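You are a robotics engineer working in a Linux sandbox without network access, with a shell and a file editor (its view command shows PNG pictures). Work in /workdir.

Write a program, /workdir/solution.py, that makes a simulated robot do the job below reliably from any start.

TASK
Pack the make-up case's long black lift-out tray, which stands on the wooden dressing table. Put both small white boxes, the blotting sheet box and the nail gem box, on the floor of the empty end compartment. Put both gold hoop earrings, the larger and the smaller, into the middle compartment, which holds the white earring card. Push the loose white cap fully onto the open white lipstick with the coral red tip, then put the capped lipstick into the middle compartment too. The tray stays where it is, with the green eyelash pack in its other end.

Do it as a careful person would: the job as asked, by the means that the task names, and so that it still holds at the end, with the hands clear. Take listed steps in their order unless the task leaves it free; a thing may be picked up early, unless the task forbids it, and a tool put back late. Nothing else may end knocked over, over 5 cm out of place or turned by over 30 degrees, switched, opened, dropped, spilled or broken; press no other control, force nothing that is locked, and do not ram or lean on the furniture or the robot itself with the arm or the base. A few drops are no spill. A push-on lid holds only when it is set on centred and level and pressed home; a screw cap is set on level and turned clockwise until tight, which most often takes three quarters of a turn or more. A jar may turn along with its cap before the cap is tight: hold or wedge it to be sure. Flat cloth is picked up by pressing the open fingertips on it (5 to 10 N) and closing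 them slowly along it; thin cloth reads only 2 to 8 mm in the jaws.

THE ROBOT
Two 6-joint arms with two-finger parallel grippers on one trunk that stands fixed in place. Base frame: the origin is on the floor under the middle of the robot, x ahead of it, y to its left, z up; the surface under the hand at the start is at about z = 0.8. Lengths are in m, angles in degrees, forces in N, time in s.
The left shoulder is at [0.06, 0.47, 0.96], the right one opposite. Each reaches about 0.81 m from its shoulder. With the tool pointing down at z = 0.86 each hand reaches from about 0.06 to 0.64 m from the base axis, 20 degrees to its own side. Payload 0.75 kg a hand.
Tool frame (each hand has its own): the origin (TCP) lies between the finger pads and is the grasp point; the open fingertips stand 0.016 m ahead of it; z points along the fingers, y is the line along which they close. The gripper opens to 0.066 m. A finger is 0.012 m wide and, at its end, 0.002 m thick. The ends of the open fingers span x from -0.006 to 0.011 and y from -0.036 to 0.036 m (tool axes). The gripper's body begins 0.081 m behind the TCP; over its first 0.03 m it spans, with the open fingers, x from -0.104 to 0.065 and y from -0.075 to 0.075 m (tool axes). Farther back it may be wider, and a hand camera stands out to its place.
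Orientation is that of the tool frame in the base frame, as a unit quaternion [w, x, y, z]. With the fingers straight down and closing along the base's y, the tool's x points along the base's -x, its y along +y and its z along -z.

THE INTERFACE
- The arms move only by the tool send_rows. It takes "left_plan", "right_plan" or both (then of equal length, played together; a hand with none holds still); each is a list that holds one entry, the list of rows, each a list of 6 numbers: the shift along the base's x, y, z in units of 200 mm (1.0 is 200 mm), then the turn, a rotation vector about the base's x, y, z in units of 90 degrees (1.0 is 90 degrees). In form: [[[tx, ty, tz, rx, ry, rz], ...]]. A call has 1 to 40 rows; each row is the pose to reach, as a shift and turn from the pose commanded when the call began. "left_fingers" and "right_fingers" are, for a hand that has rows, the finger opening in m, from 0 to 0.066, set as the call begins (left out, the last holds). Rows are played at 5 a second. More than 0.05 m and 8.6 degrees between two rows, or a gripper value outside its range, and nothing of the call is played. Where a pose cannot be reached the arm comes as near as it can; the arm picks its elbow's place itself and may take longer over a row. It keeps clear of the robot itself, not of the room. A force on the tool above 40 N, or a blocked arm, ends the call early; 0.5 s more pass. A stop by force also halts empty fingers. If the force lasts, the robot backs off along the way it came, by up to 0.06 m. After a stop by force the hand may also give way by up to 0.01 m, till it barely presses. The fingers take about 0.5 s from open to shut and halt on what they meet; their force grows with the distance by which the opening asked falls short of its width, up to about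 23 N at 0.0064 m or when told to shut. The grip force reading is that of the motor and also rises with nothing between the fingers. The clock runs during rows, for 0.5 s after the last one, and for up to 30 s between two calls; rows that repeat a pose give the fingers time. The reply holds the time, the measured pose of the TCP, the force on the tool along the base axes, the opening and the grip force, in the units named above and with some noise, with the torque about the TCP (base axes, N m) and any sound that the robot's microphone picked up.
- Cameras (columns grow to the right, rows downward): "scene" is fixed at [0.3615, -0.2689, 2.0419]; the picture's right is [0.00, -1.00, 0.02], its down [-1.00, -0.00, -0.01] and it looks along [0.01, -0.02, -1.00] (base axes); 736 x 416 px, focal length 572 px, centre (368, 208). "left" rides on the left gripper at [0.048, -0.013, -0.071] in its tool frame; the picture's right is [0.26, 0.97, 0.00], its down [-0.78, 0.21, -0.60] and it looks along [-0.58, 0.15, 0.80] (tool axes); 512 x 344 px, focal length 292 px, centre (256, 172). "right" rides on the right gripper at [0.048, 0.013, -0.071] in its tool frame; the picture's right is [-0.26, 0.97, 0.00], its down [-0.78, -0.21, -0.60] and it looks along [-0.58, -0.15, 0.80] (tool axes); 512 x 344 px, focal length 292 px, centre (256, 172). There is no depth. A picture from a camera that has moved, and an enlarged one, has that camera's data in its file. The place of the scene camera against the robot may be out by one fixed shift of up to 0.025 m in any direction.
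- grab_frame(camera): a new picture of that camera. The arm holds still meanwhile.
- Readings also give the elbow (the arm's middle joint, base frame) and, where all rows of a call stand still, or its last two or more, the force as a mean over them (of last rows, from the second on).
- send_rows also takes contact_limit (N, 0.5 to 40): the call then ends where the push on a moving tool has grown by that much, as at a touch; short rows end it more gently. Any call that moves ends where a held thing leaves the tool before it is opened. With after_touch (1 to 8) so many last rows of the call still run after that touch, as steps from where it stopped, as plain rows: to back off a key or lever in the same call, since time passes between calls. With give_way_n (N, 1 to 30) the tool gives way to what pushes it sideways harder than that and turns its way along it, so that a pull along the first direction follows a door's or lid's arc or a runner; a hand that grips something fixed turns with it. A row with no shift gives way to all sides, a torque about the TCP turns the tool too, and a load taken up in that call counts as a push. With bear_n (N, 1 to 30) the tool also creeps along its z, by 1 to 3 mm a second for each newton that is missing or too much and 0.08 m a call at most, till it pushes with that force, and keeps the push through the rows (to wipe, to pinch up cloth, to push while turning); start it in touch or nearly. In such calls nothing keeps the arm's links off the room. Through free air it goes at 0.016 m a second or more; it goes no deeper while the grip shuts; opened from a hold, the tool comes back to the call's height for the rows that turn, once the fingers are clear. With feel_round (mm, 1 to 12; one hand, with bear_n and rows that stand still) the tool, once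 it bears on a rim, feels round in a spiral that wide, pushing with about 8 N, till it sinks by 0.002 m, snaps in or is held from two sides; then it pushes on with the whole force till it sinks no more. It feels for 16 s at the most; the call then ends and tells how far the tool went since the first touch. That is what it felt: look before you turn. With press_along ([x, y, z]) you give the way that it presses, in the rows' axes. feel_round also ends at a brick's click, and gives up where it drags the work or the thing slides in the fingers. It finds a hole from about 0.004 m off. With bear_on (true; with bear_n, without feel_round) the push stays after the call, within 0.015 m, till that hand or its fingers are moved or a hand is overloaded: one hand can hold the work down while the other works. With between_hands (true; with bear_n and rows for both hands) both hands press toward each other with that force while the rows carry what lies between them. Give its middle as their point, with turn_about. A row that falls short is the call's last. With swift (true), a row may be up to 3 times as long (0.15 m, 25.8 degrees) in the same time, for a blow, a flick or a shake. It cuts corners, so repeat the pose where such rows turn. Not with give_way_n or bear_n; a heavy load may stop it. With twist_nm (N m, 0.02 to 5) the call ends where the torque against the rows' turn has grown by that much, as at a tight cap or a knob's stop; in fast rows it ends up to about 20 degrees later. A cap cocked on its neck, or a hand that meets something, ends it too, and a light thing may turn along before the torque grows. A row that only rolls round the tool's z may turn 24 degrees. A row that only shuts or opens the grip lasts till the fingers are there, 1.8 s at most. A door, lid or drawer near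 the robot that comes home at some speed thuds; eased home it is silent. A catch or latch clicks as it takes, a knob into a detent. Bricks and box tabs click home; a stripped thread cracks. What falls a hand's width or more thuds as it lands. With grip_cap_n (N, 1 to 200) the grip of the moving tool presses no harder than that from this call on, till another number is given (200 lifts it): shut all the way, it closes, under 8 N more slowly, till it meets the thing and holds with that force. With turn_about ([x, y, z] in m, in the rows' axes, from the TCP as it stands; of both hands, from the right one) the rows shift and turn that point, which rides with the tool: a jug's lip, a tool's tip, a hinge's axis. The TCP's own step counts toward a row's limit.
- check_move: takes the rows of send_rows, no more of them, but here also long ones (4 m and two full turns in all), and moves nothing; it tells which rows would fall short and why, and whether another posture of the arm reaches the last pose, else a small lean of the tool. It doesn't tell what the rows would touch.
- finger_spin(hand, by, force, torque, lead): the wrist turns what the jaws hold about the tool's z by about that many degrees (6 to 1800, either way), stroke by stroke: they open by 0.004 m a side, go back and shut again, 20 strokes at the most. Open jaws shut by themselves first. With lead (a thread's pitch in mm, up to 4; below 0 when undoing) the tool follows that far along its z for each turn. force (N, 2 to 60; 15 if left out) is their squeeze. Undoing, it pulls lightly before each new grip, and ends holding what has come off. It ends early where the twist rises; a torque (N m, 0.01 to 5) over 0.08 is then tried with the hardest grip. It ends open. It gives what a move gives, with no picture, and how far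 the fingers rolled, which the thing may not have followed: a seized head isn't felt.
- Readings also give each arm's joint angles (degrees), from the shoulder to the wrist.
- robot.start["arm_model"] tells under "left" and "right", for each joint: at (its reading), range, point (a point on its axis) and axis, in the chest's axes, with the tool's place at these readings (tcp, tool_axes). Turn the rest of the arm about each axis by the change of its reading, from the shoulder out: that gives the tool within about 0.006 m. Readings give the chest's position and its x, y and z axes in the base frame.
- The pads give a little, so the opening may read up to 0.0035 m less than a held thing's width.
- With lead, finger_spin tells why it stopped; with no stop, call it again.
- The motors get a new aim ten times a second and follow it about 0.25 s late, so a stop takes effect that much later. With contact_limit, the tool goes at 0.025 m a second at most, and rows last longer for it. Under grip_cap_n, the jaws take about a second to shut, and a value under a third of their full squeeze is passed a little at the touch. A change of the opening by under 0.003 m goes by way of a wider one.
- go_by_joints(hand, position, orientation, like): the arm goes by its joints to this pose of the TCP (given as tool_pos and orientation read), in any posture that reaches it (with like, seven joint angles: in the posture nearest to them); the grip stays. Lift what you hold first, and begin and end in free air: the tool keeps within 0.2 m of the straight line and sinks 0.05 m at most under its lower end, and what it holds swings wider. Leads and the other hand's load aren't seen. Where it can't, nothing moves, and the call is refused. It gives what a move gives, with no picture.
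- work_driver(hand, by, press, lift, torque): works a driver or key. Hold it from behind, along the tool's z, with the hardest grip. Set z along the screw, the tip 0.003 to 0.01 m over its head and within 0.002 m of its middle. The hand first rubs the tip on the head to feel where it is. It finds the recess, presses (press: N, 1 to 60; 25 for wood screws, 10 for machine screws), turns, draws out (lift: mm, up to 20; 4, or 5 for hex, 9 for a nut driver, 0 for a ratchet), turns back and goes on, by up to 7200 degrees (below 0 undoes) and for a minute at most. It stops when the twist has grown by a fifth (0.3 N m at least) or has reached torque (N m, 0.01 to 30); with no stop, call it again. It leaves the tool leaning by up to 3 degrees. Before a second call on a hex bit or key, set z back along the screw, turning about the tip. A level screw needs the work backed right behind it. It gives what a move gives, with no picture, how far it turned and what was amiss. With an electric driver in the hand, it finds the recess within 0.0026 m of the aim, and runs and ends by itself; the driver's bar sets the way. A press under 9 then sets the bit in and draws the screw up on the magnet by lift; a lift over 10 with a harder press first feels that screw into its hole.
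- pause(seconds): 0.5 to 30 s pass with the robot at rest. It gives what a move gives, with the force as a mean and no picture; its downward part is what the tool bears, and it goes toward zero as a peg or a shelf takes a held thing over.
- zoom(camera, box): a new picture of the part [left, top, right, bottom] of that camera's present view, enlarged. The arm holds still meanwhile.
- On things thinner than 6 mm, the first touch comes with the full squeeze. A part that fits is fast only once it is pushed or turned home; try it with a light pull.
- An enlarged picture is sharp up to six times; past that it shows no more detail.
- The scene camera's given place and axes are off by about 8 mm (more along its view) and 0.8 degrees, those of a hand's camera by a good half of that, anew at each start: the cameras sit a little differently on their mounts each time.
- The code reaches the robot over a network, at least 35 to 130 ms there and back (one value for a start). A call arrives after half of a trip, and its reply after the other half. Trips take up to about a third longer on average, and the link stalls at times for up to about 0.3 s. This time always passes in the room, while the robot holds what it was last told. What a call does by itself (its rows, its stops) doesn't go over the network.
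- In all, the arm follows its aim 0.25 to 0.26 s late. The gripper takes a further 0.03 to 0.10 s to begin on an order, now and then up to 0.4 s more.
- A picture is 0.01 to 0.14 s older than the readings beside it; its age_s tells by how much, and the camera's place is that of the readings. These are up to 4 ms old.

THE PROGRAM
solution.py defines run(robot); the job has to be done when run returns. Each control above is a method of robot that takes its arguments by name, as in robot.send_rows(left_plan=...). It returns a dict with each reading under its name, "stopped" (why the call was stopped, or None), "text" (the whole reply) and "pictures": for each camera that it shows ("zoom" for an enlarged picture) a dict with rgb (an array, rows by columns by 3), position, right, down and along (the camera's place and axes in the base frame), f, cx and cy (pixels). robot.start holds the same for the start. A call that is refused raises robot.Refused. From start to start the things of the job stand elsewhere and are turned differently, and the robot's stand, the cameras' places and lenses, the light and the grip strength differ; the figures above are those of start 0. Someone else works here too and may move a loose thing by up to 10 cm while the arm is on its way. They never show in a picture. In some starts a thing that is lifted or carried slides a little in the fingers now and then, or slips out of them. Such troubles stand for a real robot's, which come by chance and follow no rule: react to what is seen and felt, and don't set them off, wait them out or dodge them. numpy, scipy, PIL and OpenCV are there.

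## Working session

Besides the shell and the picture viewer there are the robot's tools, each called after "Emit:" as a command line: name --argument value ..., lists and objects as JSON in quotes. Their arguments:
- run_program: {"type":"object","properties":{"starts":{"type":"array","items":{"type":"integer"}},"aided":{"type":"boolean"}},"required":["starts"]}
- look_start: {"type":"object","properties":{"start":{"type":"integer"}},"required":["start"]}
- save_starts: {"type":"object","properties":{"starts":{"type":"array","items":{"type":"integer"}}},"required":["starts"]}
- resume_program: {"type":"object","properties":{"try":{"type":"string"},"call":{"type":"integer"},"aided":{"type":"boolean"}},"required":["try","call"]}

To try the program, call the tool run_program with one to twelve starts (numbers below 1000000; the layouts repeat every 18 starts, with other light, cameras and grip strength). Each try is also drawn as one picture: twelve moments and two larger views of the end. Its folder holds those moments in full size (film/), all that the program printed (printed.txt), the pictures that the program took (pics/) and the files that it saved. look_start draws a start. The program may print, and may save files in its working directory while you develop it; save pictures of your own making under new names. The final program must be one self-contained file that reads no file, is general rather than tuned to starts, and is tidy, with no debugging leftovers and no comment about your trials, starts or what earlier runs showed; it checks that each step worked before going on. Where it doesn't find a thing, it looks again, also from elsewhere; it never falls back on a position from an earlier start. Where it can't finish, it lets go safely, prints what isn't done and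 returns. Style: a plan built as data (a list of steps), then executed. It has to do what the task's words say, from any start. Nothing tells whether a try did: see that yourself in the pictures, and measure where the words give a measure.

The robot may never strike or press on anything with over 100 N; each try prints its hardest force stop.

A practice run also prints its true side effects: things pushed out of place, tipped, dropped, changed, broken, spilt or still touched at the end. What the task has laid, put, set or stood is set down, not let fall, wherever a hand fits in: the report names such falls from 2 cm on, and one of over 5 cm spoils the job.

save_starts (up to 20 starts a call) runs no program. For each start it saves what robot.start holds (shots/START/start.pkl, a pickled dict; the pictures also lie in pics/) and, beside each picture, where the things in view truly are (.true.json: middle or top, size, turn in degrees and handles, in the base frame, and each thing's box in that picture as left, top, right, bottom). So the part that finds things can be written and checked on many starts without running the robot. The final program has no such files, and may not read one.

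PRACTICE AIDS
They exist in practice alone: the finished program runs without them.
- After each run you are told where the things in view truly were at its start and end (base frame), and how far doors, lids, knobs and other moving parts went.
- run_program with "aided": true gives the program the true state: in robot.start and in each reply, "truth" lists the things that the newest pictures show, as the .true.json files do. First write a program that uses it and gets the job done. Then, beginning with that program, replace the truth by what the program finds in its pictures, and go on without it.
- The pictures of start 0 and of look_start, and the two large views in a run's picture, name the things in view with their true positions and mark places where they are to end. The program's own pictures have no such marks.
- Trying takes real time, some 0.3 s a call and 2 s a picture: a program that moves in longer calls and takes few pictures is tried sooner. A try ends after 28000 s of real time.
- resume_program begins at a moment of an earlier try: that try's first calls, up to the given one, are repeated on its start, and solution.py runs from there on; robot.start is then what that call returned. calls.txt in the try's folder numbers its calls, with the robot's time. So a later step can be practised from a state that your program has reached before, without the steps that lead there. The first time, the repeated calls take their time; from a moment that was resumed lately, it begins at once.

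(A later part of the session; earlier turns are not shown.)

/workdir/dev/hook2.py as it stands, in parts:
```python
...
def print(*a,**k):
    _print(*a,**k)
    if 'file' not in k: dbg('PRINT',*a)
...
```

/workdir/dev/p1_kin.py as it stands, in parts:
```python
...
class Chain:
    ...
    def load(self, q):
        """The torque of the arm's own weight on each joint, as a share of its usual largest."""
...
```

```bash
cd /workdir/dev; cat hook.py hook2.py sim.py ed.py sh.py; ls ../runs | tail -30
```

```text
import pickle, time, os
class Proxy:
    def __init__(s,robot):
        s.r=robot; s.start=robot.start; s.Refused=robot.Refused; s.log=[('start',{},robot.start)]; s.T={}; s.t=0; s.n=0; s.note(robot.start)
    def note(s,r):
        s.t=r.get('time',s.t)
        for t in r.get('truth',[]): s.T[t['name'] if t['name']!='hoop earring' else 'hoop%d'%round(t['size'][0]*1000)]=t
    def __getattr__(s,n):
        def f(**k):
            r=getattr(s.r,n)(**k); s.n+=1; s.note(r)
            if 'pictures' in r and r['pictures']:
                s.log.append((n,k,dict(r,pictures={c:dict(d,rgb=cv2.imencode('.jpg',d['rgb'][...,::-1],[1,97])[1]) for c,d in r['pictures'].items()})))
            else: s.log.append((n,k,r))
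            if r['stopped']: dbg('STOP',r['stopped'])
            for l in r.get('text','').split('\n'):
                if 'sound' in l.lower() or 'heard' in l.lower() or 'click' in l.lower(): dbg('SOUND',l)
            return r
        return f
PX=None
def dbg(*a):
    with open('debug.txt','a') as f: print('[%d %.0f]'%(PX.n,PX.t),*a,file=f)
def mm(v): return (np.array(v)*1e3).round(1)
def overlay(pic,shape,pose,name):
    im=pic.rgb.clip(0,255).astype('u1')[...,::-1].copy(); im[pic.hidden>0,0]=120
    for u in pic.pixels(transform(pic.seen_from(pose),pic.outline(shape,pose)[0])):
        if abs(u).max()<5000: cv2.circle(im,(int(u[0]*16),int(u[1]*16)),8,(0,255,0),-1,cv2.LINE_AA,4)
    cv2.putText(im,name,(3,14),0,.5,(0,255,255),1); cv2.imwrite('ov_%04d_%s.jpg'%(PX.n,name.split(' q')[0].replace(' ','_')),im)
_fit=Picture.fit
def fit(s,*a,**k):
    r=_fit(s,*a,**k); Picture.last=r; return r
Picture.fit=fit
_obs=Thing.observe
def observe(s,pic,least=0.55,guess=None):
    b=pic.seen_from(s.pose()); r=_obs(s,pic,least,guess); g=Picture.last
    dbg('  obs',pic.camera,s.name,'OK' if r else 'NO','%.2f/%.2f'%(g.matched,g.in_view),'moved',mm(place_of(inverse(b)@pic.seen_from(s.pose()))),'at',mm(s.place()))
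    if s.name not in('tray','earring card') or not r: overlay(pic,s.shape,s.pose() if r else g.pose,'%s q%.2f'%(s.name,g.quality))
    return r
Thing.observe=observe
def traced(cls,*names):
    for n in names:
        def w(s,*a,_f=getattr(cls,n),_n=n,**k):
            dbg(_n,*[getattr(x,'name',getattr(x,'side',x if isinstance(x,str) else '')) for x in a])
            try: return _f(s,*a,**k)
            except Trouble as e: dbg('TROUBLE in',_n,e); raise
        setattr(cls,n,w)
traced(Workplace,'survey','find_tray','calibrate','search')
def hooked(main):
    def run(robot):
        global PX
        PX=robot=Proxy(robot); np.set_printoptions(precision=2,suppress=True,linewidth=170); t0=time.process_time()
        try: main(robot)
        finally: pickle.dump(robot.log,open('log.pkl','wb')); dbg('cpu',time.process_time()-t0)
    return run

TN={'first box':['blotting sheet box','nail gem box'],'second box':['blotting sheet box','nail gem box'],'first hoop':['hoop60','hoop62'],'second hoop':['hoop60','hoop62'],'cap':['lipstick cap'],'lipstick':['lipstick'],'tray':['lift-out tray'],'earring card':['earring card']}
def truth_of(name,place):
    c=[PX.T[n] for n in TN[name] if n in PX.T]
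    return min(c,key=lambda t: norm(np.array(t['centre'][:2])-place[:2])) if c else None
def tdiff(name,pose,h=0):
    p=transform(pose,np.array([[0,0,h]]))[0]; t=truth_of(name,p)
    return '' if t is None else 'err %s tyaw %.1f yaw %.1f'%(mm(p-t['centre']),t.get('yaw',0),yaw_of(pose)/DEG)
def observe(s,pic,least=0.55,guess=None):
    b=pic.seen_from(s.pose()); r=_obs(s,pic,least,guess); g=Picture.last
    dbg('  obs',pic.camera,s.name,'OK' if r else 'NO','%.2f/%.2f'%(g.matched,g.in_view),'moved',mm(place_of(inverse(b)@pic.seen_from(s.pose()))),'at',mm(s.place()),tdiff(s.name,s.pose(),s.shape.size[2]/2))
    if s.name!='earring card' or not r: overlay(pic,s.shape,s.pose() if r else g.pose,'%s q%.2f'%(s.name,g.quality))
    return r
Thing.observe=observe
def wrap(cls,name,after):
    f=getattr(cls,name)
    def w(s,*a,**k):
        r=f(s,*a,**k); after(s,r,*a,**k); return r
    setattr(cls,name,w)
def missed(tag):
    def f(arm,r,pose,*a,**k): d=difference(pose,arm.pose()); dbg('   ',tag,mm(d[:3]),(d[3:]/DEG).round(1),'z',mm(arm.pose()[2,3]),'F',arm.reply[arm.side+'_contact_force'])
    return f
wrap(Arm,'lower',missed('lower')); wrap(Arm,'settle',missed('settle'))
wrap(Arm,'set_fingers',lambda a,r,o: dbg('    fingers',o,'->',a.opening,'z',mm(a.pose()[2,3])))
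wrap(Arm,'press',lambda a,r,f: dbg('    press',f,mm(place_of(a.pose())),'F',a.reply[a.side+'_contact_force']))
wrap(Hands,'choose',lambda s,r,t,*a: dbg('  choose',t.name,r and (r[0].side,'lean %.0f'%(lean_of(r[2])/DEG),r[0].chain.joints(t.pose()@r[1]@r[2])/DEG)))
wrap(Job,'lies_in',lambda s,r,t,c: dbg('  in',t.name,r,mm(place_of(s.in_tray(t))),'%.1f'%(yaw_of(s.in_tray(t))/DEG)))
wrap(Workplace,'hand_picture',lambda s,r,*a: setattr(Picture,'latest',r))
wrap(Workplace,'sightings',lambda s,r,t,p,*a: dbg('  sightings',t.name,p[0].camera,[('%.2f/%.2f'%(g.matched,g.in_view),*mm(place_of(g.pose)).round().tolist()) for _,g in r[:4]]))
def report_held(s,arm,r,tag):
    pic=Picture.latest; sh=arm.held.shape.held_at(arm.hold); h=inverse(arm.pose())@r.pose@arm.hold; d=untwist(h@inverse(arm.hold)); t=truth_of(arm.held.name,place_of(arm.pose()))
    dbg('  '+tag,arm.held.name,'%.2f/%.2f'%(r.matched,r.in_view),'slid',mm(d[:3]),(d[3:]/DEG).round(1),'open',arm.opening,'| nominal',tdiff(arm.held.name,arm.pose()@arm.hold,arm.held.shape.size[2]/2),'tilt',t and t['tilt'],'vs %.0f'%(lean_of(arm.pose()@arm.hold)/DEG))
    overlay(pic,sh,r.pose,'held q%.2f'%r.quality)
_sh=Hands.see_held
def see_held(s,arm):
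    r=_sh(s,arm); report_held(s,arm,r,'held'); return r
Hands.see_held=see_held
_ch=Hands.check_hold
def check_hold(s,arm):
    if arm.held.name!='cap': s.see_held(arm)
    _ch(s,arm)
Hands.check_hold=check_hold
_slide=Arm.slide
def slide(s,pose,pace=.5,**k):
    r=_slide(s,pose,pace,**k); PX.log[-1][1]['miss']=difference(pose,s.pose()); return r
Arm.slide=slide
traced(Hands,'pick_up','put_in_tray','recover','let_go'); traced(Job,'measure')
_co=carry_out
def carry_out(job,step):
    dbg('=== STEP',step.text); r=_co(job,step); dbg('=== done' if r else '=== FAILED'); return r
_print=print
def print(*a,**k):
    _print(*a,**k)
    if 'file' not in k: dbg('PRINT',*a)
run=hooked(run)
_look=Workplace.hand_picture
def hand_picture(s,arm,data,q=None):
    p=_look(s,arm,data,q)
    if data is not arm.first_picture and q is None:
        PX.log[-1][1]['meta']=dict(cam=p.locate(),hand=arm.pose(),opening=arm.opening,hold=arm.hold,held=arm.held and arm.held.name,things={t.name:t.pose() for t in [s.tray,s.card,*s.things.values()] if t.known},case=s.case,truth=dict(PX.T))
    return p
Workplace.hand_picture=hand_picture

_sf=Workplace.study_fingers
def study_fingers(s,arm,shots):
    r=_sf(s,arm,shots); dbg('  fingers',arm.side,r,'%.2f'%Picture.last.quality,mm(s.estimate[arm.side][13:16])); return r
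Workplace.study_fingers=study_fingers
"""logic-level simulation: perfect kinematics, truth instead of vision"""
from off import *
import off
exec(open('/workdir/dev/p5_job.py').read())
from truth import *
from fake import Fake
NAMES=dict(zip(['first box','second box','first hoop','second hoop','cap','lipstick'],['blotting sheet box','nail gem box','hoop60','hoop62','lipstick cap','lipstick']))
def simulate(s,seed=0,jitter=0.0,verbose=False):
    rng=np.random.default_rng(seed); T=layout(s); rob=Fake(s); log=[]
    Arm.PLAY=np.full(6,1e-6); Arm.PLAY_BY_LOAD=Arm.SAG_BY_LOAD=np.zeros(6); Arm.learn_play=lambda *a: None
    names=dict(NAMES)
    if seed%2: names['first box'],names['second box']=names['second box'],names['first box']
    if seed//2%2: names['first hoop'],names['second hoop']=names['second hoop'],names['first hoop']
    true={n:tpose(T[t]) for n,t in names.items()}; tray=tpose(T['lift-out tray']); true['tray']=tray; true['earring card']=tpose(T.get('earring card',T['lift-out tray']),FLOOR)
    case=tpose(T['case'])@shift(z=.2275)
    if jitter:
        n=list(names)[rng.integers(6)]
        for _ in range(100):
            a=rng.uniform(0,7); p=shift(jitter*np.cos(a),jitter*np.sin(a))@true[n]; r=.045 if 'box' in n else .03 if 'hoop' in n else .012
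            if Block(tray,np.r_[TRAY_OUTER,.1]).distance(place_of(p))>r+.01 and Block(case,CASE).distance(place_of(p))>r+.01 and p[0,3]>T['lipstick cap']['centre'][0]-.06+r and all(norm(place_of(p)-place_of(true[m]))>r+.05 for m in names if m!=n): true[n]=p; log.append('moved %s to %s'%(n,place_of(p)[:2])); break
    class J(Job):
        def find_tray(j):
            j.case=case; j.tray.assume(tray,.001)
            for a in j.arms: j.park(a)
        def place_case(j): pass
        def study_fingers(j,*a): return True
        def spot(j,thing,pic,place,*a): thing.assume(true[thing.name],.001); return True
        def leads(j,thing): yield place_of(true[thing.name])
        def holds(j,arm): return True
        def note_slide(j,arm): pass
        def note_loss(j,arm): t=arm.held; Job.note_loss(j,arm); true[t.name]=t.pose()
        def push_box_aside(j,b): Job.push_box_aside(j,b); true[b.name]=shift(*rng.normal(0,.0007,2))@b.pose()
        def pick_up(j,t,c):
            if c: log.append('%s%.0f'%(c[0].side[0],lean_of(c[2])/DEG))
            j.w=GRASPS[t.shape].width; return Job.pick_up(j,t,c)
    j=J(rob)
    for st in PLAN: st.action=getattr(J,st.action.__name__)
    def observe(t,pic,*a,**k): return not (t.shape is LIPSTICK_SHAPE and any('snap' in a.sounds for a in j.arms))
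    Thing.observe=observe
    def setf(a,o): a.opening_=max(o,getattr(j,'w',0)) if o==0 else o; a.opening=a.opening_; rob.r=dict(rob.r); rob.r[a.side+'_opening']=a.opening
    Arm.set_fingers=setf
    def press(a,f): a.sounds='snap'
    Arm.press=press
    G=globals(); G['print']=lambda *a: log.append(' '.join(map(str,a))); G['Job_']=Job
    t0=time.time(); j.get_ready(); log.append('ready '+''.join(a.side[0] for a in j.ready_arms)); ok=all(carry_out(j,st) for st in PLAN)
    for a in j.arms: j.park(a)
    del G['print']; print(s,seed,'OK' if ok else 'FAIL','t=%.0f'%rob.t,'cpu %.0f'%(time.time()-t0),' | '.join(l[:120] for l in log),flush=True)
if __name__=='__main__':
    for s in eval(sys.argv[1]):
        for seed in eval(sys.argv[2]): simulate(s,seed,float(sys.argv[3]) if len(sys.argv)>3 else 0)
def sub(f,a,b,n=1):
    s=open(f).read(); assert s.count(a)>=1,(f,a); open(f,'w').write(s.replace(a,b) if n==0 else s.replace(a,b,n))
def between(f,a,b,new):
    s=open(f).read(); i=s.index(a); j=s.index(b,i+1) if b else len(s); open(f,'w').write(s[:i]+new+s[j:])
import sys,cv2,glob,numpy as np
run=sys.argv[1]; cols=int(sys.argv[2]); ims=[]
for n in sys.argv[3:]:
    f=sorted(glob.glob(f'/workdir/runs/{run}/ov_{int(n):04d}_*'))
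    if f: im=cv2.imread(f[-1])
    else:
        from off import logpics
        if 'P' not in globals(): P=logpics(run)
        im=P[int(n)]['rgb'][...,::-1].copy()
    im=cv2.resize(im,(480,322),interpolation=cv2.INTER_AREA); cv2.putText(im,n,(3,316),0,.5,(255,255,0),1); ims.append(im)
ims+=[ims[0]*0]*(-len(ims)%cols)
cv2.imwrite('/tmp/s.png',np.vstack([np.hstack(ims[i:i+cols]) for i in range(0,len(ims),cols)]))
003_start11
003_start14
004_start3
005_start0
006_start5
007_start0
008_start0
009_start30
009_start7
010_start30
010_start35
011_start0
012_start1
013_start1
014_start2
014_start4
014_start6
014_start8
015_start10
015_start12
015_start13
015_start15
015_start16
015_start17
015_start2
015_start3
015_start4
015_start5
015_start6
015_start9
```

```bash
cd /workdir/runs/015_start2; awk -F'[][ ]' '$2>=80 && $2<=125' debug.txt | cut -c1-210; cat printed.txt
```

```text
[80 137]   held first box 0.97/0.60 slid [-0.2  1.   0.8] [1.1 0.2 0.3] open 0.0464 | nominal err [ 3.5 -6.   0. ] tyaw 76.0 yaw -104.5 tilt 0 vs 1
[81 139]     settle [ 0.3  0.6 -0.8] [ 0.3 -0.3 -0.5] z 870.4 F [1.6, -0.9, 6.5]
[87 146]     lower [-0.4  0.3  0.4] [-0.  -0.   0.1] z 810.6 F [0.7, -2.5, 5.9]
[87 146] let_go left
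[88 147]     fingers 0.054 -> 0.0544 z 809.8
[90 150]     fingers 0.066 -> 0.066 z 906.1
[90 150] search first box
[92 151]   sightings first box left [('0.92/1.00', 355.0, 136.0, 800.0), ('0.46/0.64', 376.0, 167.0, 804.0), ('0.52/0.44', 321.0, 43.0, 804.0), ('0.27/0.40', 349.0, 36.0, 804.0)]
[92 151]   obs left first box OK 0.92/1.00 moved [ 0.9  0.1 -0.2] at [355.  137.3 803. ] err [ 4.  -5.7  0. ] tyaw 75.0 yaw 75.3
[92 151]   in first box True [-119.    11.4    3. ] -179.8
[92 151] === done
[92 151] === STEP push the first box aside
[92 151] search first box
[94 153]   sightings first box left [('0.92/1.00', 354.0, 137.0, 800.0), ('0.84/0.34', 350.0, 38.0, 802.0), ('0.55/0.55', 337.0, 48.0, 800.0), ('0.25/0.59', 318.0, 38.0, 806.0)]
[94 153]   obs left first box OK 0.92/1.00 moved [ 0.9  0.1 -0.2] at [354.7 137.7 803. ] err [ 3.7 -5.3  0. ] tyaw 75.0 yaw 75.2
[94 153]   in first box True [-119.2   11.1    3. ] -179.9
[94 153] measure 
[96 155]   obs left tray OK 1.00/0.78 moved [ 0.5 -0.8  0. ] at [312.4  25.1 800. ] err [ 2.4 -5.9 -0.8] tyaw -105.0 yaw -104.9
[98 158]     fingers 0 -> 0.0 z 905.2
[104 165]     lower [ 0.7 -1.8 13.3] [-0.8 -0.7  0.2] z 824.3 F [-3.0, 1.1, 37.2]
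[104 165] PRINT While trying to push the first box aside: the fingers met something behind the first box.
[104 165] recover
[106 168]     fingers 0.066 -> 0.066 z 876.9
[106 168] search first box
[108 169]   sightings first box left [('0.93/0.95', 326.0, 139.0, 801.0), ('0.46/0.48', 318.0, 46.0, 808.0), ('0.24/0.52', 338.0, 37.0, 803.0), ('0.20/0.66', 358.0, 53.0, 803.0)]
[108 169]   obs left first box OK 0.93/0.95 moved [ 0.8  0.1 -0.1] at [326.3 139.9 803. ] err [ 4.3 -5.1  0. ] tyaw 73.0 yaw 72.0
[108 169]   in first box True [-114.4  -16.2    3. ] 176.9
[108 169] measure 
[110 172]   obs left tray NO 0.56/0.27 moved [ 0. -0.  0.] at [312.4  25.2 800. ] err [ 2.4 -5.8 -0.8] tyaw -105.0 yaw -105.0
[113 177]   obs right tray OK 0.90/0.55 moved [-2.1  0.3  0. ] at [313.3  27.  800. ] err [ 3.3 -4.  -0.8] tyaw -105.0 yaw -104.9
[116 184]     fingers 0 -> 0.0 z 907.5
[122 191]     lower [-0.4 -0.2  0.4] [-0.2 -0.1  0.4] z 811.4 F [3.1, -1.3, 6.6]
While trying to push the first box aside: the fingers met something behind the first box.
While trying to push the cap onto the lipstick: the cap isn't in the hand as it was.
The tray is packed.
```

```bash
cd /workdir/runs/015_start10; grep -n "push the cap" debug.txt; awk '/STEP push the cap/{f=1} f' debug.txt | cut -c1-200 | head -70; cat printed.txt
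```

```text
189:[197 301] === STEP push the cap onto the lipstick
231:[263 413] PRINT While trying to push the cap onto the lipstick: the lipstick can't be found.
263:[322 512] PRINT While trying to push the cap onto the lipstick: the cap can't be found.
283:[348 554] PRINT While trying to push the cap onto the lipstick: the cap isn't seen where it was.
314:[419 692] PRINT While trying to push the cap onto the lipstick: the cap can't be found.
321:[422 697] PRINT Not done: push the cap onto the lipstick; put the capped lipstick into the middle compartment
[197 301] === STEP push the cap onto the lipstick
[197 301] search lipstick
[199 303]   sightings lipstick right [('1.04/1.00', 450.0, -303.0, 800.0), ('1.02/1.00', 449.0, -303.0, 800.0), ('0.31/1.00', 432.0, -306.0, 802.0), ('0.18/0.60', 496.0, -272.0, 801.0)]
[199 303]   obs right lipstick OK 1.01/1.00 moved [-0.  0.  0.] at [ 449.5 -303.4  800. ] err [ 2.5 -0.4  0.5] tyaw -148.0 yaw -0.0
[199 303] search cap
[201 305]   sightings cap right [('0.97/1.00', 272.0, -300.0, 800.0), ('0.40/0.32', 331.0, -255.0, 799.0), ('0.19/1.00', 407.0, -312.0, 800.0), ('0.18/1.00', 261.0, -306.0, 798.0)]
[201 305]   obs right cap OK 0.96/1.00 moved [ 0.1 -0.  -0. ] at [ 272.5 -299.8  800. ] err [2.5 0.2 0.3] tyaw -90.0 yaw 0.0
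[201 305]   choose cap ('right', 'lean 25', array([ 47.74,  27.39, 107.87, -12.08,  67.71, -20.39]))
[201 305] pick_up cap 
[203 308]   obs right cap OK 1.00/1.00 moved [-0.5  0.2  0.2] at [ 271.5 -300.2  800. ] err [ 1.5 -0.2  0.3] tyaw -90.0 yaw 0.0
[205 310]   obs right cap OK 0.93/1.00 moved [-0.2  0.2 -0. ] at [ 270.6 -300.5  800. ] err [ 0.6 -0.5  0.3] tyaw -90.0 yaw 0.0
[206 311]     fingers 0.045 -> 0.045 z 864.3
[210 316]     lower [-0.1 -0.  -0.7] [ 0.4  0.2 -0.5] z 823.3 F [1.7, 3.1, 5.9]
[211 317]     fingers 0 -> 0.0201 z 823.1
[215 326]   obs right lipstick NO 0.00/0.00 moved [-0.  0.  0.] at [ 447.9 -303.6  800. ] err [ 0.9 -0.6  0.5] tyaw -148.0 yaw -0.0
[215 326] search lipstick
[217 330]   sightings lipstick right [('0.14/1.00', 489.0, -247.0, 801.0), ('0.12/1.00', 453.0, -248.0, 801.0), ('0.06/1.00', 431.0, -241.0, 800.0), ('0.00/0.00', 520.0, -248.0, 800.0)]
[219 336]   sightings lipstick right [('0.03/1.00', 355.0, -319.0, 801.0), ('0.02/1.00', 338.0, -312.0, 800.0), ('0.00/0.00', 490.0, -224.0, 800.0), ('0.00/0.00', 486.0, -210.0, 800.0)]
[219 336] survey
[225 341]   sightings lipstick scene [('0.78/1.00', 449.0, -304.0, 803.0), ('0.43/1.00', 363.0, -52.0, 800.0), ('0.38/0.88', 335.0, -113.0, 800.0), ('0.34/1.00', 345.0, -50.0, 800.0)]
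[227 347]   sightings lipstick right [('0.35/0.49', 478.0, -247.0, 800.0), ('0.18/0.90', 316.0, -231.0, 800.0), ('0.13/0.83', 346.0, -246.0, 800.0), ('0.10/0.98', 340.0, -263.0, 799.0)]
[229 352]   sightings lipstick right [('0.43/1.00', 316.0, -88.0, 803.0), ('0.38/0.78', 343.0, -43.0, 803.0), ('0.18/1.00', 310.0, -174.0, 803.0), ('0.15/0.84', 317.0, -152.0, 803.0)]
[231 354]   sightings lipstick right [('0.39/0.78', 385.0, -257.0, 805.0), ('0.18/1.00', 299.0, -55.0, 803.0), ('0.12/0.49', 360.0, -235.0, 804.0), ('0.06/0.82', 396.0, -39.0, 803.0)]
[234 361]   sightings lipstick right [('0.11/1.00', 548.0, -282.0, 801.0), ('0.11/0.99', 512.0, -280.0, 800.0), ('0.07/1.00', 526.0, -289.0, 800.0), ('0.00/0.00', 484.0, -234.0, 800.0)]
[236 364]   sightings lipstick right [('0.00/0.00', 490.0, -202.0, 800.0), ('0.00/0.00', 530.0, -190.0, 800.0), ('0.00/0.00', 508.0, -190.0, 800.0), ('0.00/0.00', 500.0, -264.0, 800.0)]
[238 368]   sightings lipstick right [('0.00/1.00', 644.0, -540.0, 800.0), ('0.00/1.00', 612.0, -540.0, 800.0), ('0.00/1.00', 590.0, -542.0, 800.0), ('0.00/1.00', 626.0, -540.0, 800.0)]
[240 370]   sightings lipstick right [('0.07/0.58', 680.0, -611.0, 800.0), ('0.05/1.00', 760.0, -608.0, 802.0), ('0.03/1.00', 542.0, -610.0, 800.0), ('0.02/0.99', 555.0, -613.0, 800.0)]
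[242 376]   sightings lipstick right [('0.00/0.00', 618.0, -80.0, 800.0), ('0.00/0.00', 630.0, -84.0, 800.0), ('0.00/0.00', 588.0, -34.0, 800.0), ('0.00/0.00', 612.0, -34.0, 800.0)]
[244 380]   sightings lipstick right [('0.56/1.00', 506.0, -613.0, 800.0), ('0.29/0.88', 489.0, -631.0, 800.0), ('0.23/1.00', 486.0, -593.0, 800.0), ('0.13/1.00', 506.0, -596.0, 800.0)]
[246 383]   sightings lipstick right [('0.20/1.00', 681.0, -858.0, 801.0), ('0.14/1.00', 677.0, -837.0, 801.0), ('0.06/1.00', 549.0, -676.0, 801.0), ('0.02/0.96', 513.0, -677.0, 800.0)]
[248 385]   sightings lipstick right [('0.22/1.00', 511.0, -901.0, 799.0), ('0.21/1.00', 492.0, -890.0, 800.0), ('0.19/1.00', 513.0, -918.0, 798.0), ('0.05/1.00', 494.0, -946.0, 800.0)]
[250 390]   sightings lipstick right [('0.22/1.00', 477.0, -242.0, 800.0), ('0.03/1.00', 463.0, -229.0, 800.0), ('0.00/1.00', 466.0, -214.0, 800.0), ('0.00/0.91', 466.0, -196.0, 800.0)]
[252 393]   sightings lipstick right [('0.30/1.00', 329.0, -779.0, 800.0), ('0.22/0.80', 254.0, -743.0, 801.0), ('0.19/1.00', 330.0, -769.0, 800.0), ('0.19/1.00', 266.0, -780.0, 799.0)]
[254 397]   sightings lipstick right [('0.41/0.85', 415.0, -324.0, 803.0), ('0.33/0.82', 423.0, -319.0, 800.0), ('0.05/0.50', 308.0, -550.0, 800.0), ('0.04/1.00', 427.0, -279.0, 800.0)]
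[256 401]   sightings lipstick right [('0.20/1.00', 468.0, -831.0, 800.0), ('0.17/0.77', 484.0, -802.0, 800.0), ('0.12/1.00', 690.0, -934.0, 803.0), ('0.11/0.80', 461.0, -797.0, 802.0)]
[257 405] STOP stopped in row 15 (right hand): the held thing left the tool; the commanded pose is now the measured one
[257 405] SOUND heard: thud
[258 407] SOUND heard: thud
[259 407]   sightings lipstick right [('0.22/1.00', 471.0, -574.0, 800.0), ('0.22/1.00', 416.0, -566.0, 800.0), ('0.19/1.00', 414.0, -555.0, 800.0), ('0.13/1.00', 432.0, -548.0, 800.0)]
[261 409]   sightings lipstick right [('0.44/1.00', 431.0, -304.0, 800.0), ('0.44/1.00', 423.0, -306.0, 802.0), ('0.06/1.00', 191.0, -510.0, 799.0), ('0.00/1.00', 188.0, -460.0, 800.0)]
[263 413]   sightings lipstick right [('0.26/1.00', 335.0, -1062.0, 800.0), ('0.23/1.00', 286.0, -1021.0, 800.0), ('0.22/1.00', 336.0, -1080.0, 799.0), ('0.19/1.00', 355.0, -1086.0, 800.0)]
[263 413] TROUBLE in search the lipstick can't be found
[263 413] PRINT While trying to push the cap onto the lipstick: the lipstick can't be found.
[263 413] recover
[264 415]     fingers 0.066 -> 0.0655 z 958.8
[264 415] search lipstick
[266 419]   sightings lipstick right [('1.10/1.00', 447.0, -304.0, 801.0), ('1.10/1.00', 447.0, -303.0, 801.0), ('0.26/1.00', 471.0, -257.0, 801.0), ('0.19/1.00', 434.0, -322.0, 801.0)]
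[266 419]   obs right lipstick OK 1.10/1.00 moved [0.5 0.6 0. ] at [ 447.5 -303.2  800. ] err [ 0.5 -0.2  0.5] tyaw -148.0 yaw 0.0
[266 419] search cap
[269 425]   sightings cap right [('0.38/0.86', 308.0, -976.0, 802.0), ('0.16/1.00', 332.0, -940.0, 800.0), ('0.13/1.00', 194.0, -1000.0, 800.0), ('0.11/1.00', 178.0, -899.0, 800.0)]
[271 428]   sightings cap right [('0.38/0.85', 248.0, -886.0, 799.0), ('0.26/0.71', 293.0, -878.0, 799.0), ('0.24/0.79', 308.0, -885.0, 797.0), ('0.14/0.97', 209.0, -890.0, 801.0)]
[271 428] survey
[277 432]   sightings cap scene [('0.68/1.00', 259.0, -132.0, 777.0), ('0.54/1.00', 357.0, -107.0, 791.0), ('0.50/1.00', 322.0, -5.0, 787.0), ('0.50/1.00', 356.0, -107.0, 789.0)]
[279 437]   sightings cap right [('0.38/1.00', 240.0, -171.0, 804.0), ('0.30/1.00', 320.0, -95.0, 804.0), ('0.27/1.00', 288.0, -190.0, 803.0), ('0.25/0.75', 310.0, -114.0, 802.0)]
[282 444]   sightings cap right [('0.41/0.46', 249.0, -48.0, 802.0), ('0.27/1.00', 352.0, -64.0, 805.0), ('0.24/1.00', 248.0, -211.0, 802.0), ('0.24/1.00', 340.0, -83.0, 804.0)]
[286 453]   sightings cap left [('0.37/1.00', 331.0, -103.0, 801.0), ('0.26/0.87', 296.0, 34.0, 800.0), ('0.25/1.00', 329.0, -78.0, 808.0), ('0.19/0.57', 288.0, 8.0, 800.0)]
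[289 459]   sightings cap right [('0.59/0.52', 305.0, -112.0, 804.0), ('0.56/0.41', 440.0, 72.0, 802.0), ('0.28/1.00', 352.0, -47.0, 802.0), ('0.22/0.74', 381.0, 40.0, 803.0)]
[292 467]   sightings cap right [('0.23/0.74', 312.0, -963.0, 800.0), ('0.20/0.78', 325.0, -825.0, 800.0), ('0.12/0.66', 343.0, -860.0, 802.0), ('0.09/0.90', 334.0, -850.0, 800.0)]
[294 469]   sightings cap right [('0.36/1.00', 357.0, -897.0, 801.0), ('0.31/1.00', 429.0, -902.0, 800.0), ('0.21/1.00', 425.0, -888.0, 800.0), ('0.13/1.00', 371.0, -992.0, 800.0)]
[296 473]   sightings cap right [('0.45/0.83', 496.0, -896.0, 798.0), ('0.36/1.00', 431.0, -918.0, 800.0), ('0.34/1.00', 465.0, -920.0, 800.0), ('0.26/1.00', 447.0, -889.0, 798.0)]
[298 476]   sightings cap right [('0.40/1.00', 590.0, -1006.0, 800.0), ('0.31/1.00', 672.0, -1044.0, 799.0), ('0.26/1.00', 633.0, -991.0, 800.0), ('0.21/1.00', 623.0, -1017.0, 799.0)]
[300 478]   sightings cap right [('0.27/0.63', 469.0, -911.0, 797.0), ('0.24/1.00', 657.0, -934.0, 798.0), ('0.21/0.96', 708.0, -968.0, 800.0), ('0.10/0.85', 476.0, -920.0, 798.0)]
[302 481]   sightings cap right [('0.35/1.00', 733.0, -725.0, 800.0), ('0.17/1.00', 678.0, -699.0, 800.0), ('0.14/1.00', 653.0, -672.0, 800.0), ('0.13/1.00', 707.0, -672.0, 800.0)]
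[304 483]   sightings cap right [('0.37/1.00', 752.0, -704.0, 802.0), ('0.29/0.56', 511.0, -586.0, 799.0), ('0.28/1.00', 710.0, -723.0, 800.0), ('0.14/1.00', 674.0, -693.0, 801.0)]
[306 486]   sightings cap right [('0.22/1.00', 476.0, -554.0, 800.0), ('0.14/1.00', 524.0, -542.0, 800.0), ('0.08/1.00', 493.0, -521.0, 800.0), ('0.08/1.00', 612.0, -543.0, 800.0)]
[308 489]   sightings cap right [('0.36/1.00', 336.0, -862.0, 800.0), ('0.26/1.00', 362.0, -860.0, 800.0), ('0.17/1.00', 121.0, -971.0, 800.0), ('0.12/1.00', 265.0, -780.0, 800.0)]
[310 493]   sightings cap right [('0.18/1.00', 625.0, -471.0, 800.0), ('0.10/1.00', 737.0, -548.0, 800.0), ('0.10/1.00', 727.0, -548.0, 800.0), ('0.09/1.00', 639.0, -548.0, 800.0)]
[312 497]   sightings cap right [('0.14/0.86', 592.0, -304.0, 799.0), ('0.12/1.00', 603.0, -303.0, 799.0), ('0.10/1.00', 649.0, -304.0, 799.0), ('0.09/1.00', 616.0, -304.0, 799.0)]
[314 500]   sightings cap right [('0.42/1.00', 362.0, -745.0, 799.0), ('0.37/1.00', 340.0, -667.0, 800.0), ('0.34/1.00', 327.0, -716.0, 800.0), ('0.25/1.00', 458.0, -774.0, 800.0)]
[316 505]   sightings cap right [('0.46/0.61', 321.0, -619.0, 800.0), ('0.40/1.00', 176.0, -725.0, 798.0), ('0.37/1.00', 180.0, -727.0, 802.0), ('0.14/1.00', 198.0, -755.0, 798.0)]
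While trying to push the cap onto the lipstick: the lipstick can't be found.
While trying to push the cap onto the lipstick: the cap can't be found.
While trying to push the cap onto the lipstick: the cap isn't seen where it was.
While trying to push the cap onto the lipstick: the cap can't be found.
Not done: push the cap onto the lipstick; put the capped lipstick into the middle compartment
```

```bash
cd /workdir/dev; cat off.py; cat > /tmp/a.py <<'E'
import pickle,numpy as np
L=pickle.load(open('/workdir/runs/015_start2/log.pkl','rb'))
for i in range(88,110):
    n,k,r=L[i]
    t=[(t['name'],t['centre'],t.get('yaw')) for t in r.get('truth',[]) if 'box' in t['name']]
    print(i,n,r.get('time'),r.get('left_tool_pos'),r.get('left_contact_force'),r.get('heard'),t)
E
python /tmp/a.py; python sh.py 015_start2 3 92 94 96 108 110 113
```

```text
"""offline helpers: load parts, replay logged pictures"""
from scipy.optimize import least_squares
import sys,pickle,time,glob; sys.path.insert(0,'/workdir/dev')
exec(''.join(open(f'/workdir/dev/{p}.py').read() for p in('p1_kin','p2_arm','p3_see','p4_world')))
np.set_printoptions(precision=2,suppress=True,linewidth=190)
def tname(t): return t['name'] if t['name']!='hoop earring' else 'hoop%d'%round(t['size'][0]*1000)
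def tpose(t,z=TABLE): return shift(t['centre'][0],t['centre'][1],z)@turn(2,t['yaw']*DEG)
def loadrun(run):
    L=pickle.load(open(f'/workdir/runs/{run}/log.pkl','rb')); T={}; P=[]; tag=''; last=L[0][2]
    for n,k,r,*_ in L:
        for t in r.get('truth',[]): T.setdefault(tname(t),t)
        if n=='tag': tag=k
        if 'left_opening' in r: last=r
        if n in('grab_frame','zoom'): P.append((tag,k['camera'],n=='zoom',list(r['pictures'].values())[0],last))
    class R: start=L[0][2]
    return R,T,P
def draw(pic,shape,pose,im=None,col=(0,255,0)):
    if im is None:
        im=pic.rgb.clip(0,255).astype('u1')[...,::-1].copy(); im[pic.hidden>0,0]=120
    pts=pic.outline(shape,pose)[0] if shape.solids else shape.probes.mean(1)
    for u in pic.pixels(transform(pic.seen_from(pose),pts)):
        if abs(u).max()<5000: cv2.circle(im,(int(u[0]*16),int(u[1]*16)),8,col,-1,cv2.LINE_AA,4)
    return im
def sheet(ims,n,name='/tmp/m1.png',size=(512,344)):
    ims=[cv2.resize(i,size,interpolation=cv2.INTER_AREA) for i in ims]; ims+=[ims[0]*0]*(-len(ims)%n)
    cv2.imwrite(name,np.vstack([np.hstack(ims[i:i+n]) for i in range(0,len(ims),n)]))
def handpic(arm,data,opening=None):
    q=arm.chain.joints(camera_pose(data)@inverse(arm.given_mount))
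    p=Picture(arm.side,data,lambda: arm.pose(q)@arm.mount()); p.q=q
    if opening is not None:
        for sd in(1,-1): p.hide(arm.pose(q),finger_body(opening,sd,[0,.06]))
    return p
def scenepic(est,data):
    g=camera_pose(data); return Picture('scene',data,lambda: g@twist(est['scene']))
def fitfingers(a,D):
    pic=Picture(a.side,dict(D[0],rgb=np.max([d['rgb'] for d in D],0)),a.mount); N=np.diag(np.r_[[.0001]*3,[.1*DEG]*3]**2); pr=lambda: inverse(a.mount())
    for i in range(3):
        s=pic.track(fingers_shape(OPEN),np.eye(4),np.linalg.cholesky(a.estimate.doubt(pr,[a.side],N)))
        if s.matched>.6: a.estimate.update(pr,[a.side],N,pic.seen_from(s.pose),s.covariance); return
    print('no fingers')
SH={'blotting sheet box':BOX_SHAPE,'nail gem box':BOX_SHAPE,'hoop60':HOOP_SHAPE,'hoop62':HOOP_SHAPE,'lipstick cap':CAP_SHAPE,'lipstick':LIPSTICK_SHAPE}
def calib(run,h,n=8,verbose=True):
    R,T,P=loadrun(run); est=Filter(); a=Arm(R,h,est); D=[p[3] for p in P if p[1]==h and p[0] in('cal','') and not p[2]][:n]
    if len(D)<6: return None
    tray=Thing('tray',TRAY_SHAPE,est); card=Thing('card',CARD_SHAPE,est); tray.assume(tpose(T['lift-out tray']),.02); card.assume(tpose(T['earring card'],TABLE+.003),.02)
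    fitfingers(a,D); out=''
    for d in D:
        pic=handpic(a,d,OPEN); b=inverse(tray.pose())@a.pose(pic.q); ok=tray.observe(pic); pic.blocks=tray_walls(tray.pose()); ok2=card.observe(pic)
        out+=' %.2f/%.2f:%.1f'%(tray.sighting.quality,card.sighting.quality,norm(difference(b,inverse(tray.pose())@a.pose(pic.q))[:3])*1e3)
    if verbose: print(run,h,out)
    return a,tray,card,T,P
def logpics(run):
    L=pickle.load(open(f'/workdir/runs/{run}/log.pkl','rb')); P={}
    for i,(n,k,r) in enumerate(L):
        if n in('grab_frame','zoom'):
            d=dict(list(r['pictures'].values())[0]); d['rgb']=cv2.imdecode(d['rgb'],1)[...,::-1].copy(); d['camera']=k['camera']; d['meta']=k.get('meta'); d['truth']=r.get('truth'); P[i]=d
    return P
def metapic(d,hide_held=False):
    m=d['meta']; p=Picture(d['camera'],d,lambda: m['cam'],.002)
    for sd in(1,-1): p.hide(m['hand'],finger_body(m['opening'],sd,[0,.06]))
    p.blocks=tray_walls(m['things']['tray']@shift(z=-TRIM_HEIGHT/2)); return p
88 send_rows 147.2 [0.3537, 0.146, 0.8241] [1.4, -2.9, 4.8] None [('blotting sheet box', [0.351, 0.143, 0.814], 75.0), ('nail gem box', [0.449, 0.287, 0.811], -118.0)]
89 send_rows 149.1 [0.3548, 0.1454, 0.9171] [-0.3, -0.3, -9.2] None [('blotting sheet box', [0.351, 0.143, 0.814], 75.0), ('nail gem box', [0.449, 0.287, 0.811], -118.0)]
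90 send_rows 149.9 [0.3555, 0.1448, 0.9202] [1.0, -1.3, -6.4] None [('blotting sheet box', [0.351, 0.143, 0.814], 75.0), ('nail gem box', [0.449, 0.287, 0.811], -118.0)]
91 send_rows 151.1 [0.3648, 0.1826, 0.9376] [11.1, -13.3, -2.6] None [('blotting sheet box', [0.351, 0.143, 0.814], 75.0), ('nail gem box', [0.449, 0.287, 0.811], -118.0)]
92 grab_frame None None None None [('blotting sheet box', [0.351, 0.143, 0.814], 75.0), ('nail gem box', [0.449, 0.287, 0.811], -118.0)]
93 send_rows 152.7 [0.3639, 0.1842, 0.9378] [10.3, -11.0, -1.5] None [('blotting sheet box', [0.351, 0.143, 0.814], 75.0), ('nail gem box', [0.449, 0.287, 0.811], -118.0)]
94 grab_frame None None None None [('blotting sheet box', [0.351, 0.143, 0.814], 75.0), ('nail gem box', [0.449, 0.287, 0.811], -118.0)]
95 send_rows 154.7 [0.3224, 0.1737, 0.9951] [0.6, 0.5, -7.6] None [('blotting sheet box', [0.351, 0.143, 0.814], 75.0), ('nail gem box', [0.449, 0.287, 0.811], -118.0)]
96 grab_frame None None None None [('blotting sheet box', [0.351, 0.143, 0.814], 75.0), ('nail gem box', [0.449, 0.287, 0.811], -118.0)]
97 send_rows 156.4 [0.3151, 0.1554, 0.9206] [1.1, -2.3, 5.6] None [('blotting sheet box', [0.351, 0.143, 0.814], 75.0), ('nail gem box', [0.449, 0.287, 0.811], -118.0)]
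98 send_rows 157.6 [0.3155, 0.1556, 0.9191] [1.2, -2.6, 5.1] None [('blotting sheet box', [0.351, 0.143, 0.814], 75.0), ('nail gem box', [0.449, 0.287, 0.811], -118.0)]
99 send_rows 159.0 [0.3176, 0.1553, 0.8778] [2.1, -1.1, 5.6] None [('blotting sheet box', [0.321, 0.146, 0.814], 72.0), ('nail gem box', [0.449, 0.287, 0.811], -118.0)]
100 send_rows 160.2 [0.316, 0.1539, 0.8666] [0.6, -0.8, 5.5] None [('blotting sheet box', [0.321, 0.146, 0.814], 72.0), ('nail gem box', [0.449, 0.287, 0.811], -118.0)]
101 send_rows 161.3 [0.3158, 0.1553, 0.8573] [2.3, -1.6, 5.8] None [('blotting sheet box', [0.321, 0.146, 0.814], 72.0), ('nail gem box', [0.449, 0.287, 0.811], -118.0)]
102 send_rows 162.5 [0.3159, 0.1538, 0.846] [3.1, -1.1, 5.2] None [('blotting sheet box', [0.321, 0.146, 0.814], 72.0), ('nail gem box', [0.449, 0.287, 0.811], -118.0)]
103 send_rows 163.7 [0.3156, 0.1535, 0.8392] [-0.5, -1.2, 12.3] None [('blotting sheet box', [0.321, 0.146, 0.814], 72.0), ('nail gem box', [0.449, 0.287, 0.811], -118.0)]
104 send_rows 164.8 [0.3163, 0.1527, 0.8383] [-3.0, 1.1, 37.2] None [('blotting sheet box', [0.322, 0.145, 0.813], 72.0), ('nail gem box', [0.449, 0.287, 0.811], -118.0)]
105 send_rows 166.6 [0.3154, 0.155, 0.8889] [-0.3, -0.4, -10.0] None [('blotting sheet box', [0.322, 0.145, 0.814], 73.0), ('nail gem box', [0.449, 0.287, 0.811], -118.0)]
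106 send_rows 167.7 [0.3161, 0.1547, 0.891] [-0.8, 1.4, -7.6] None [('blotting sheet box', [0.322, 0.145, 0.814], 73.0), ('nail gem box', [0.449, 0.287, 0.811], -118.0)]
107 send_rows 169.2 [0.3538, 0.1844, 0.9377] [-0.4, -1.0, -8.3] None [('blotting sheet box', [0.322, 0.145, 0.814], 73.0), ('nail gem box', [0.449, 0.287, 0.811], -118.0)]
108 grab_frame None None None None [('blotting sheet box', [0.322, 0.145, 0.814], 73.0), ('nail gem box', [0.449, 0.287, 0.811], -118.0)]
109 send_rows 171.5 [0.3205, 0.2044, 0.9933] [1.8, 0.5, -9.1] None [('blotting sheet box', [0.322, 0.145, 0.814], 73.0), ('nail gem box', [0.449, 0.287, 0.811], -118.0)]
```

View /tmp/s.png

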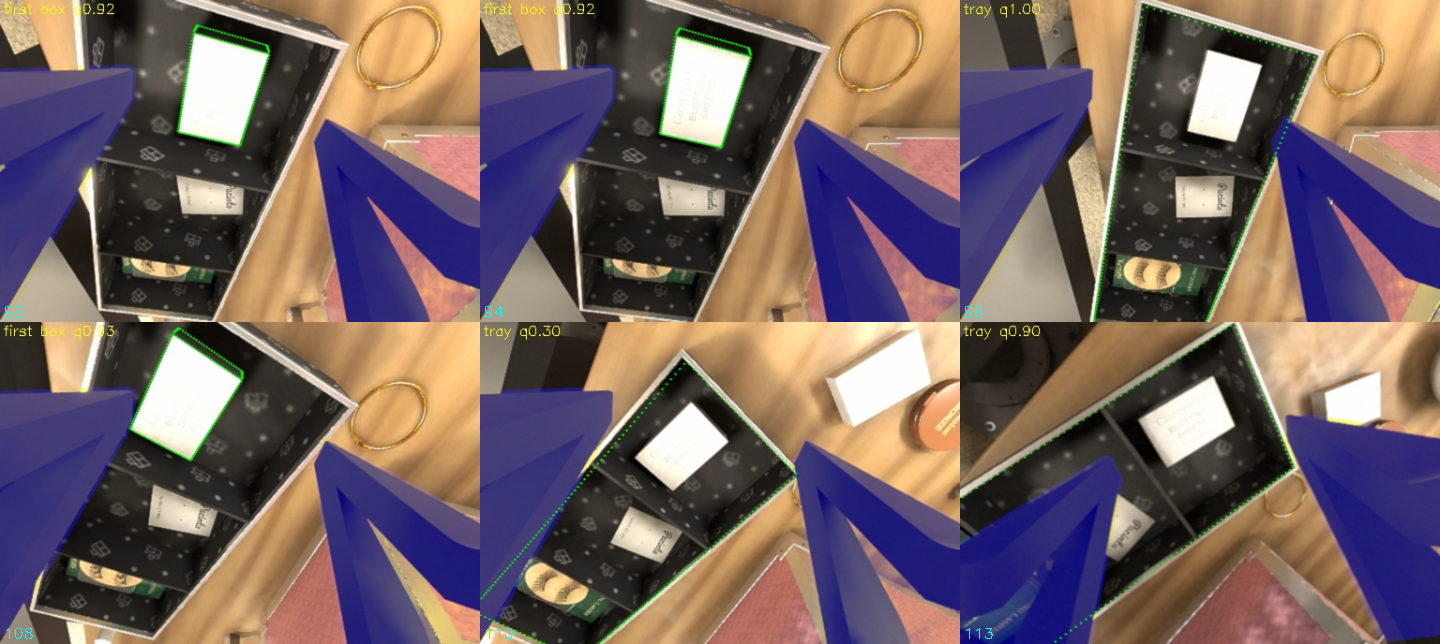

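```bash
cd /workdir/dev; grep -h " held cap" ../runs/015_*/debug.txt | cut -c1-170; grep -c . /dev/null; python sh.py 015_start16 3 331 360 389 393 423 427
```

```text
[235 364]   held cap 1.00/0.47 slid [ 0.2 -0.1  0.4] [ 0.  -0.3  0.1] open 0.0201 | nominal err [ 5.1  3.4 -1.2] tyaw -120.0 yaw 30.2 tilt 1 vs 1
[239 368]   held cap 1.00/0.47 slid [ 0.  0. -0.] [-0.1  0.  -0. ] open 0.0201 | nominal err [ 4.8  3.1 -1.1] tyaw -120.0 yaw 30.2 tilt 0 vs 0
[216 324]   held cap 0.99/0.49 slid [-0.3 -0.2  0.8] [ 0.1 -0.5  0.1] open 0.0201 | nominal err [-2.7  0.2  0.7] tyaw -121.0 yaw -0.2 tilt 1 vs 1
[220 328]   held cap 1.00/0.49 slid [ 0.3  0.1 -0.4] [ 0.1 -0.5  0.1] open 0.0201 | nominal err [-1.5 -0.1 -0.1] tyaw -121.0 yaw -0.2 tilt 1 vs 0
[219 350]   held cap 1.00/0.44 slid [-0.1 -0.3  0.2] [ 0.5 -0.4  0. ] open 0.0199 | nominal err [0.6 2.4 0.1] tyaw -120.0 yaw 15.4 tilt 1 vs 1
[223 354]   held cap 1.00/0.44 slid [ 0.  0. -0.] [-0.   0.1 -0. ] open 0.0199 | nominal err [0.6 2.6 0.1] tyaw -120.0 yaw 15.4 tilt 0 vs 0
[331 428]   held cap 0.75/0.43 slid [ 0.2 -0.1 -0.5] [-0.   0.5 -0. ] open 0.02 | nominal err [-5.4 -2.2 -0.1] tyaw 45.0 yaw -179.9 tilt 1 vs 1
[360 468]   held cap 0.75/0.45 slid [ 1.2 -0.3 -2. ] [-0.2 -0.5 -0. ] open 0.02 | nominal err [-5.2 -2.8 -0.2] tyaw 46.0 yaw -179.9 tilt 1 vs 1
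[389 507]   held cap 0.83/0.66 slid [1.  1.1 1.2] [ 2.5 -2.7  0.8] open 0.02 | nominal err [-5.4 -3.2 -0.8] tyaw 46.0 yaw 180.0 tilt 1 vs 1
[393 512]   held cap 0.71/0.45 slid [ 0.3 -0.5 -3.3] [-1.5  2.1 -0.5] open 0.02 | nominal err [-3.8 -4.3 -1.2] tyaw 46.0 yaw 180.0 tilt 4 vs 0
[423 552]   held cap 0.87/0.79 slid [  7.6   0.7 -12.1] [ 0.9 -6.1  0.3] open 0.02 | nominal err [-5.3 -3.  -0.1] tyaw 45.0 yaw 180.0 tilt 1 vs 1
[427 557]   held cap 0.91/0.49 slid [-5.5 -0.3 11.6] [-1.1  5.8 -0.5] open 0.02 | nominal err [-3.1 -3.2 13.3] tyaw 46.0 yaw -180.0 tilt 7 vs 0
[296 469]   held cap 1.00/0.47 slid [ 0.1 -0.1  0.6] [-0.6 -0.1  0. ] open 0.0201 | nominal err [ 4.2  2.5 -0.2] tyaw -119.0 yaw 15.2 tilt 0 vs 0
[300 473]   held cap 0.99/0.48 slid [-0.1 -0.1  0.2] [-0.2  0.2  0.1] open 0.0201 | nominal err [ 4.6  2.9 -0.9] tyaw -119.0 yaw 15.1 tilt 0 vs 0
[235 350]   held cap 0.59/0.46 slid [ 0.9  0.  -0.2] [ 0.1 -1.9  0. ] open 0.0199 | nominal err [ 3.  -4.6 -0.3] tyaw 150.0 yaw -74.9 tilt 0 vs 1
[265 390]   held cap 0.96/0.47 slid [-0.4 -0.2  0.9] [-0.4  0.3 -0. ] open 0.0199 | nominal err [ 2.3 -4.1  0.8] tyaw 61.0 yaw -164.9 tilt 0 vs 0
[269 394]   held cap 0.96/0.47 slid [-0.2 -0.1  0.5] [-0.2  0.4 -0. ] open 0.0199 | nominal err [ 2.1 -3.7 -1.4] tyaw 60.0 yaw -165.4 tilt 1 vs 0
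[239 363]   held cap 1.00/0.46 slid [ 0.4 -0.1 -0.9] [ 0.4 -0.7 -0. ] open 0.0199 | nominal err [7.7 5.8 1.2] tyaw -104.0 yaw 29.9 tilt 1 vs 1
[243 367]   held cap 1.00/0.46 slid [-0.   0.   0.2] [ 0.1 -0.1 -0. ] open 0.0199 | nominal err [7.4 5.8 2.1] tyaw -103.0 yaw 30.2 tilt 1 vs 0
[252 389]   held cap 0.86/0.48 slid [-0.1 -0.2  0.7] [-0.6 -0.1  0. ] open 0.02 | nominal err [-2.1  2.3  0.1] tyaw -105.0 yaw 30.0 tilt 0 vs 0
[256 393]   held cap 1.00/0.48 slid [0.1 0.2 0.4] [ 0.3 -0.3 -0. ] open 0.02 | nominal err [-2.2  2.3 -0.2] tyaw -105.0 yaw 30.0 tilt 0 vs 0
[214 314]   held cap 1.00/0.46 slid [ 0.2 -0.1  0.9] [ 0.5 -1.2 -0. ] open 0.02 | nominal err [-2.9 -1.5  0.4] tyaw -106.0 yaw 14.9 tilt 0 vs 0
[218 318]   held cap 1.00/0.46 slid [-0. -0.  0.] [-0.1  0.2 -0. ] open 0.02 | nominal err [-4.  -1.5 -0.5] tyaw -106.0 yaw 14.9 tilt 1 vs 0
[309 449]   held cap 0.93/0.42 slid [ 0.7 -0.2 -0.3] [0.1 0.3 0.1] open 0.02 | nominal err [4.7 1.7 0.9] tyaw 18.0 yaw 149.9 tilt 1 vs 1
[313 454]   held cap 0.96/0.47 slid [ 0.  -0.  -0.1] [-0.1 -0.1 -0. ] open 0.02 | nominal err [4.4 2.1 1.2] tyaw 18.0 yaw 150.1 tilt 0 vs 0
[273 391]   held cap 1.00/0.47 slid [ 0.3 -0.1  0.7] [-0.  -0.3  0. ] open 0.02 | nominal err [6.5 0.8 1. ] tyaw -135.0 yaw 30.3 tilt 1 vs 0
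[277 395]   held cap 1.00/0.47 slid [-0.1 -0.   0.1] [-0.   0.2 -0. ] open 0.02 | nominal err [6.3 0.1 0.3] tyaw -135.0 yaw 29.9 tilt 0 vs 0
0
```

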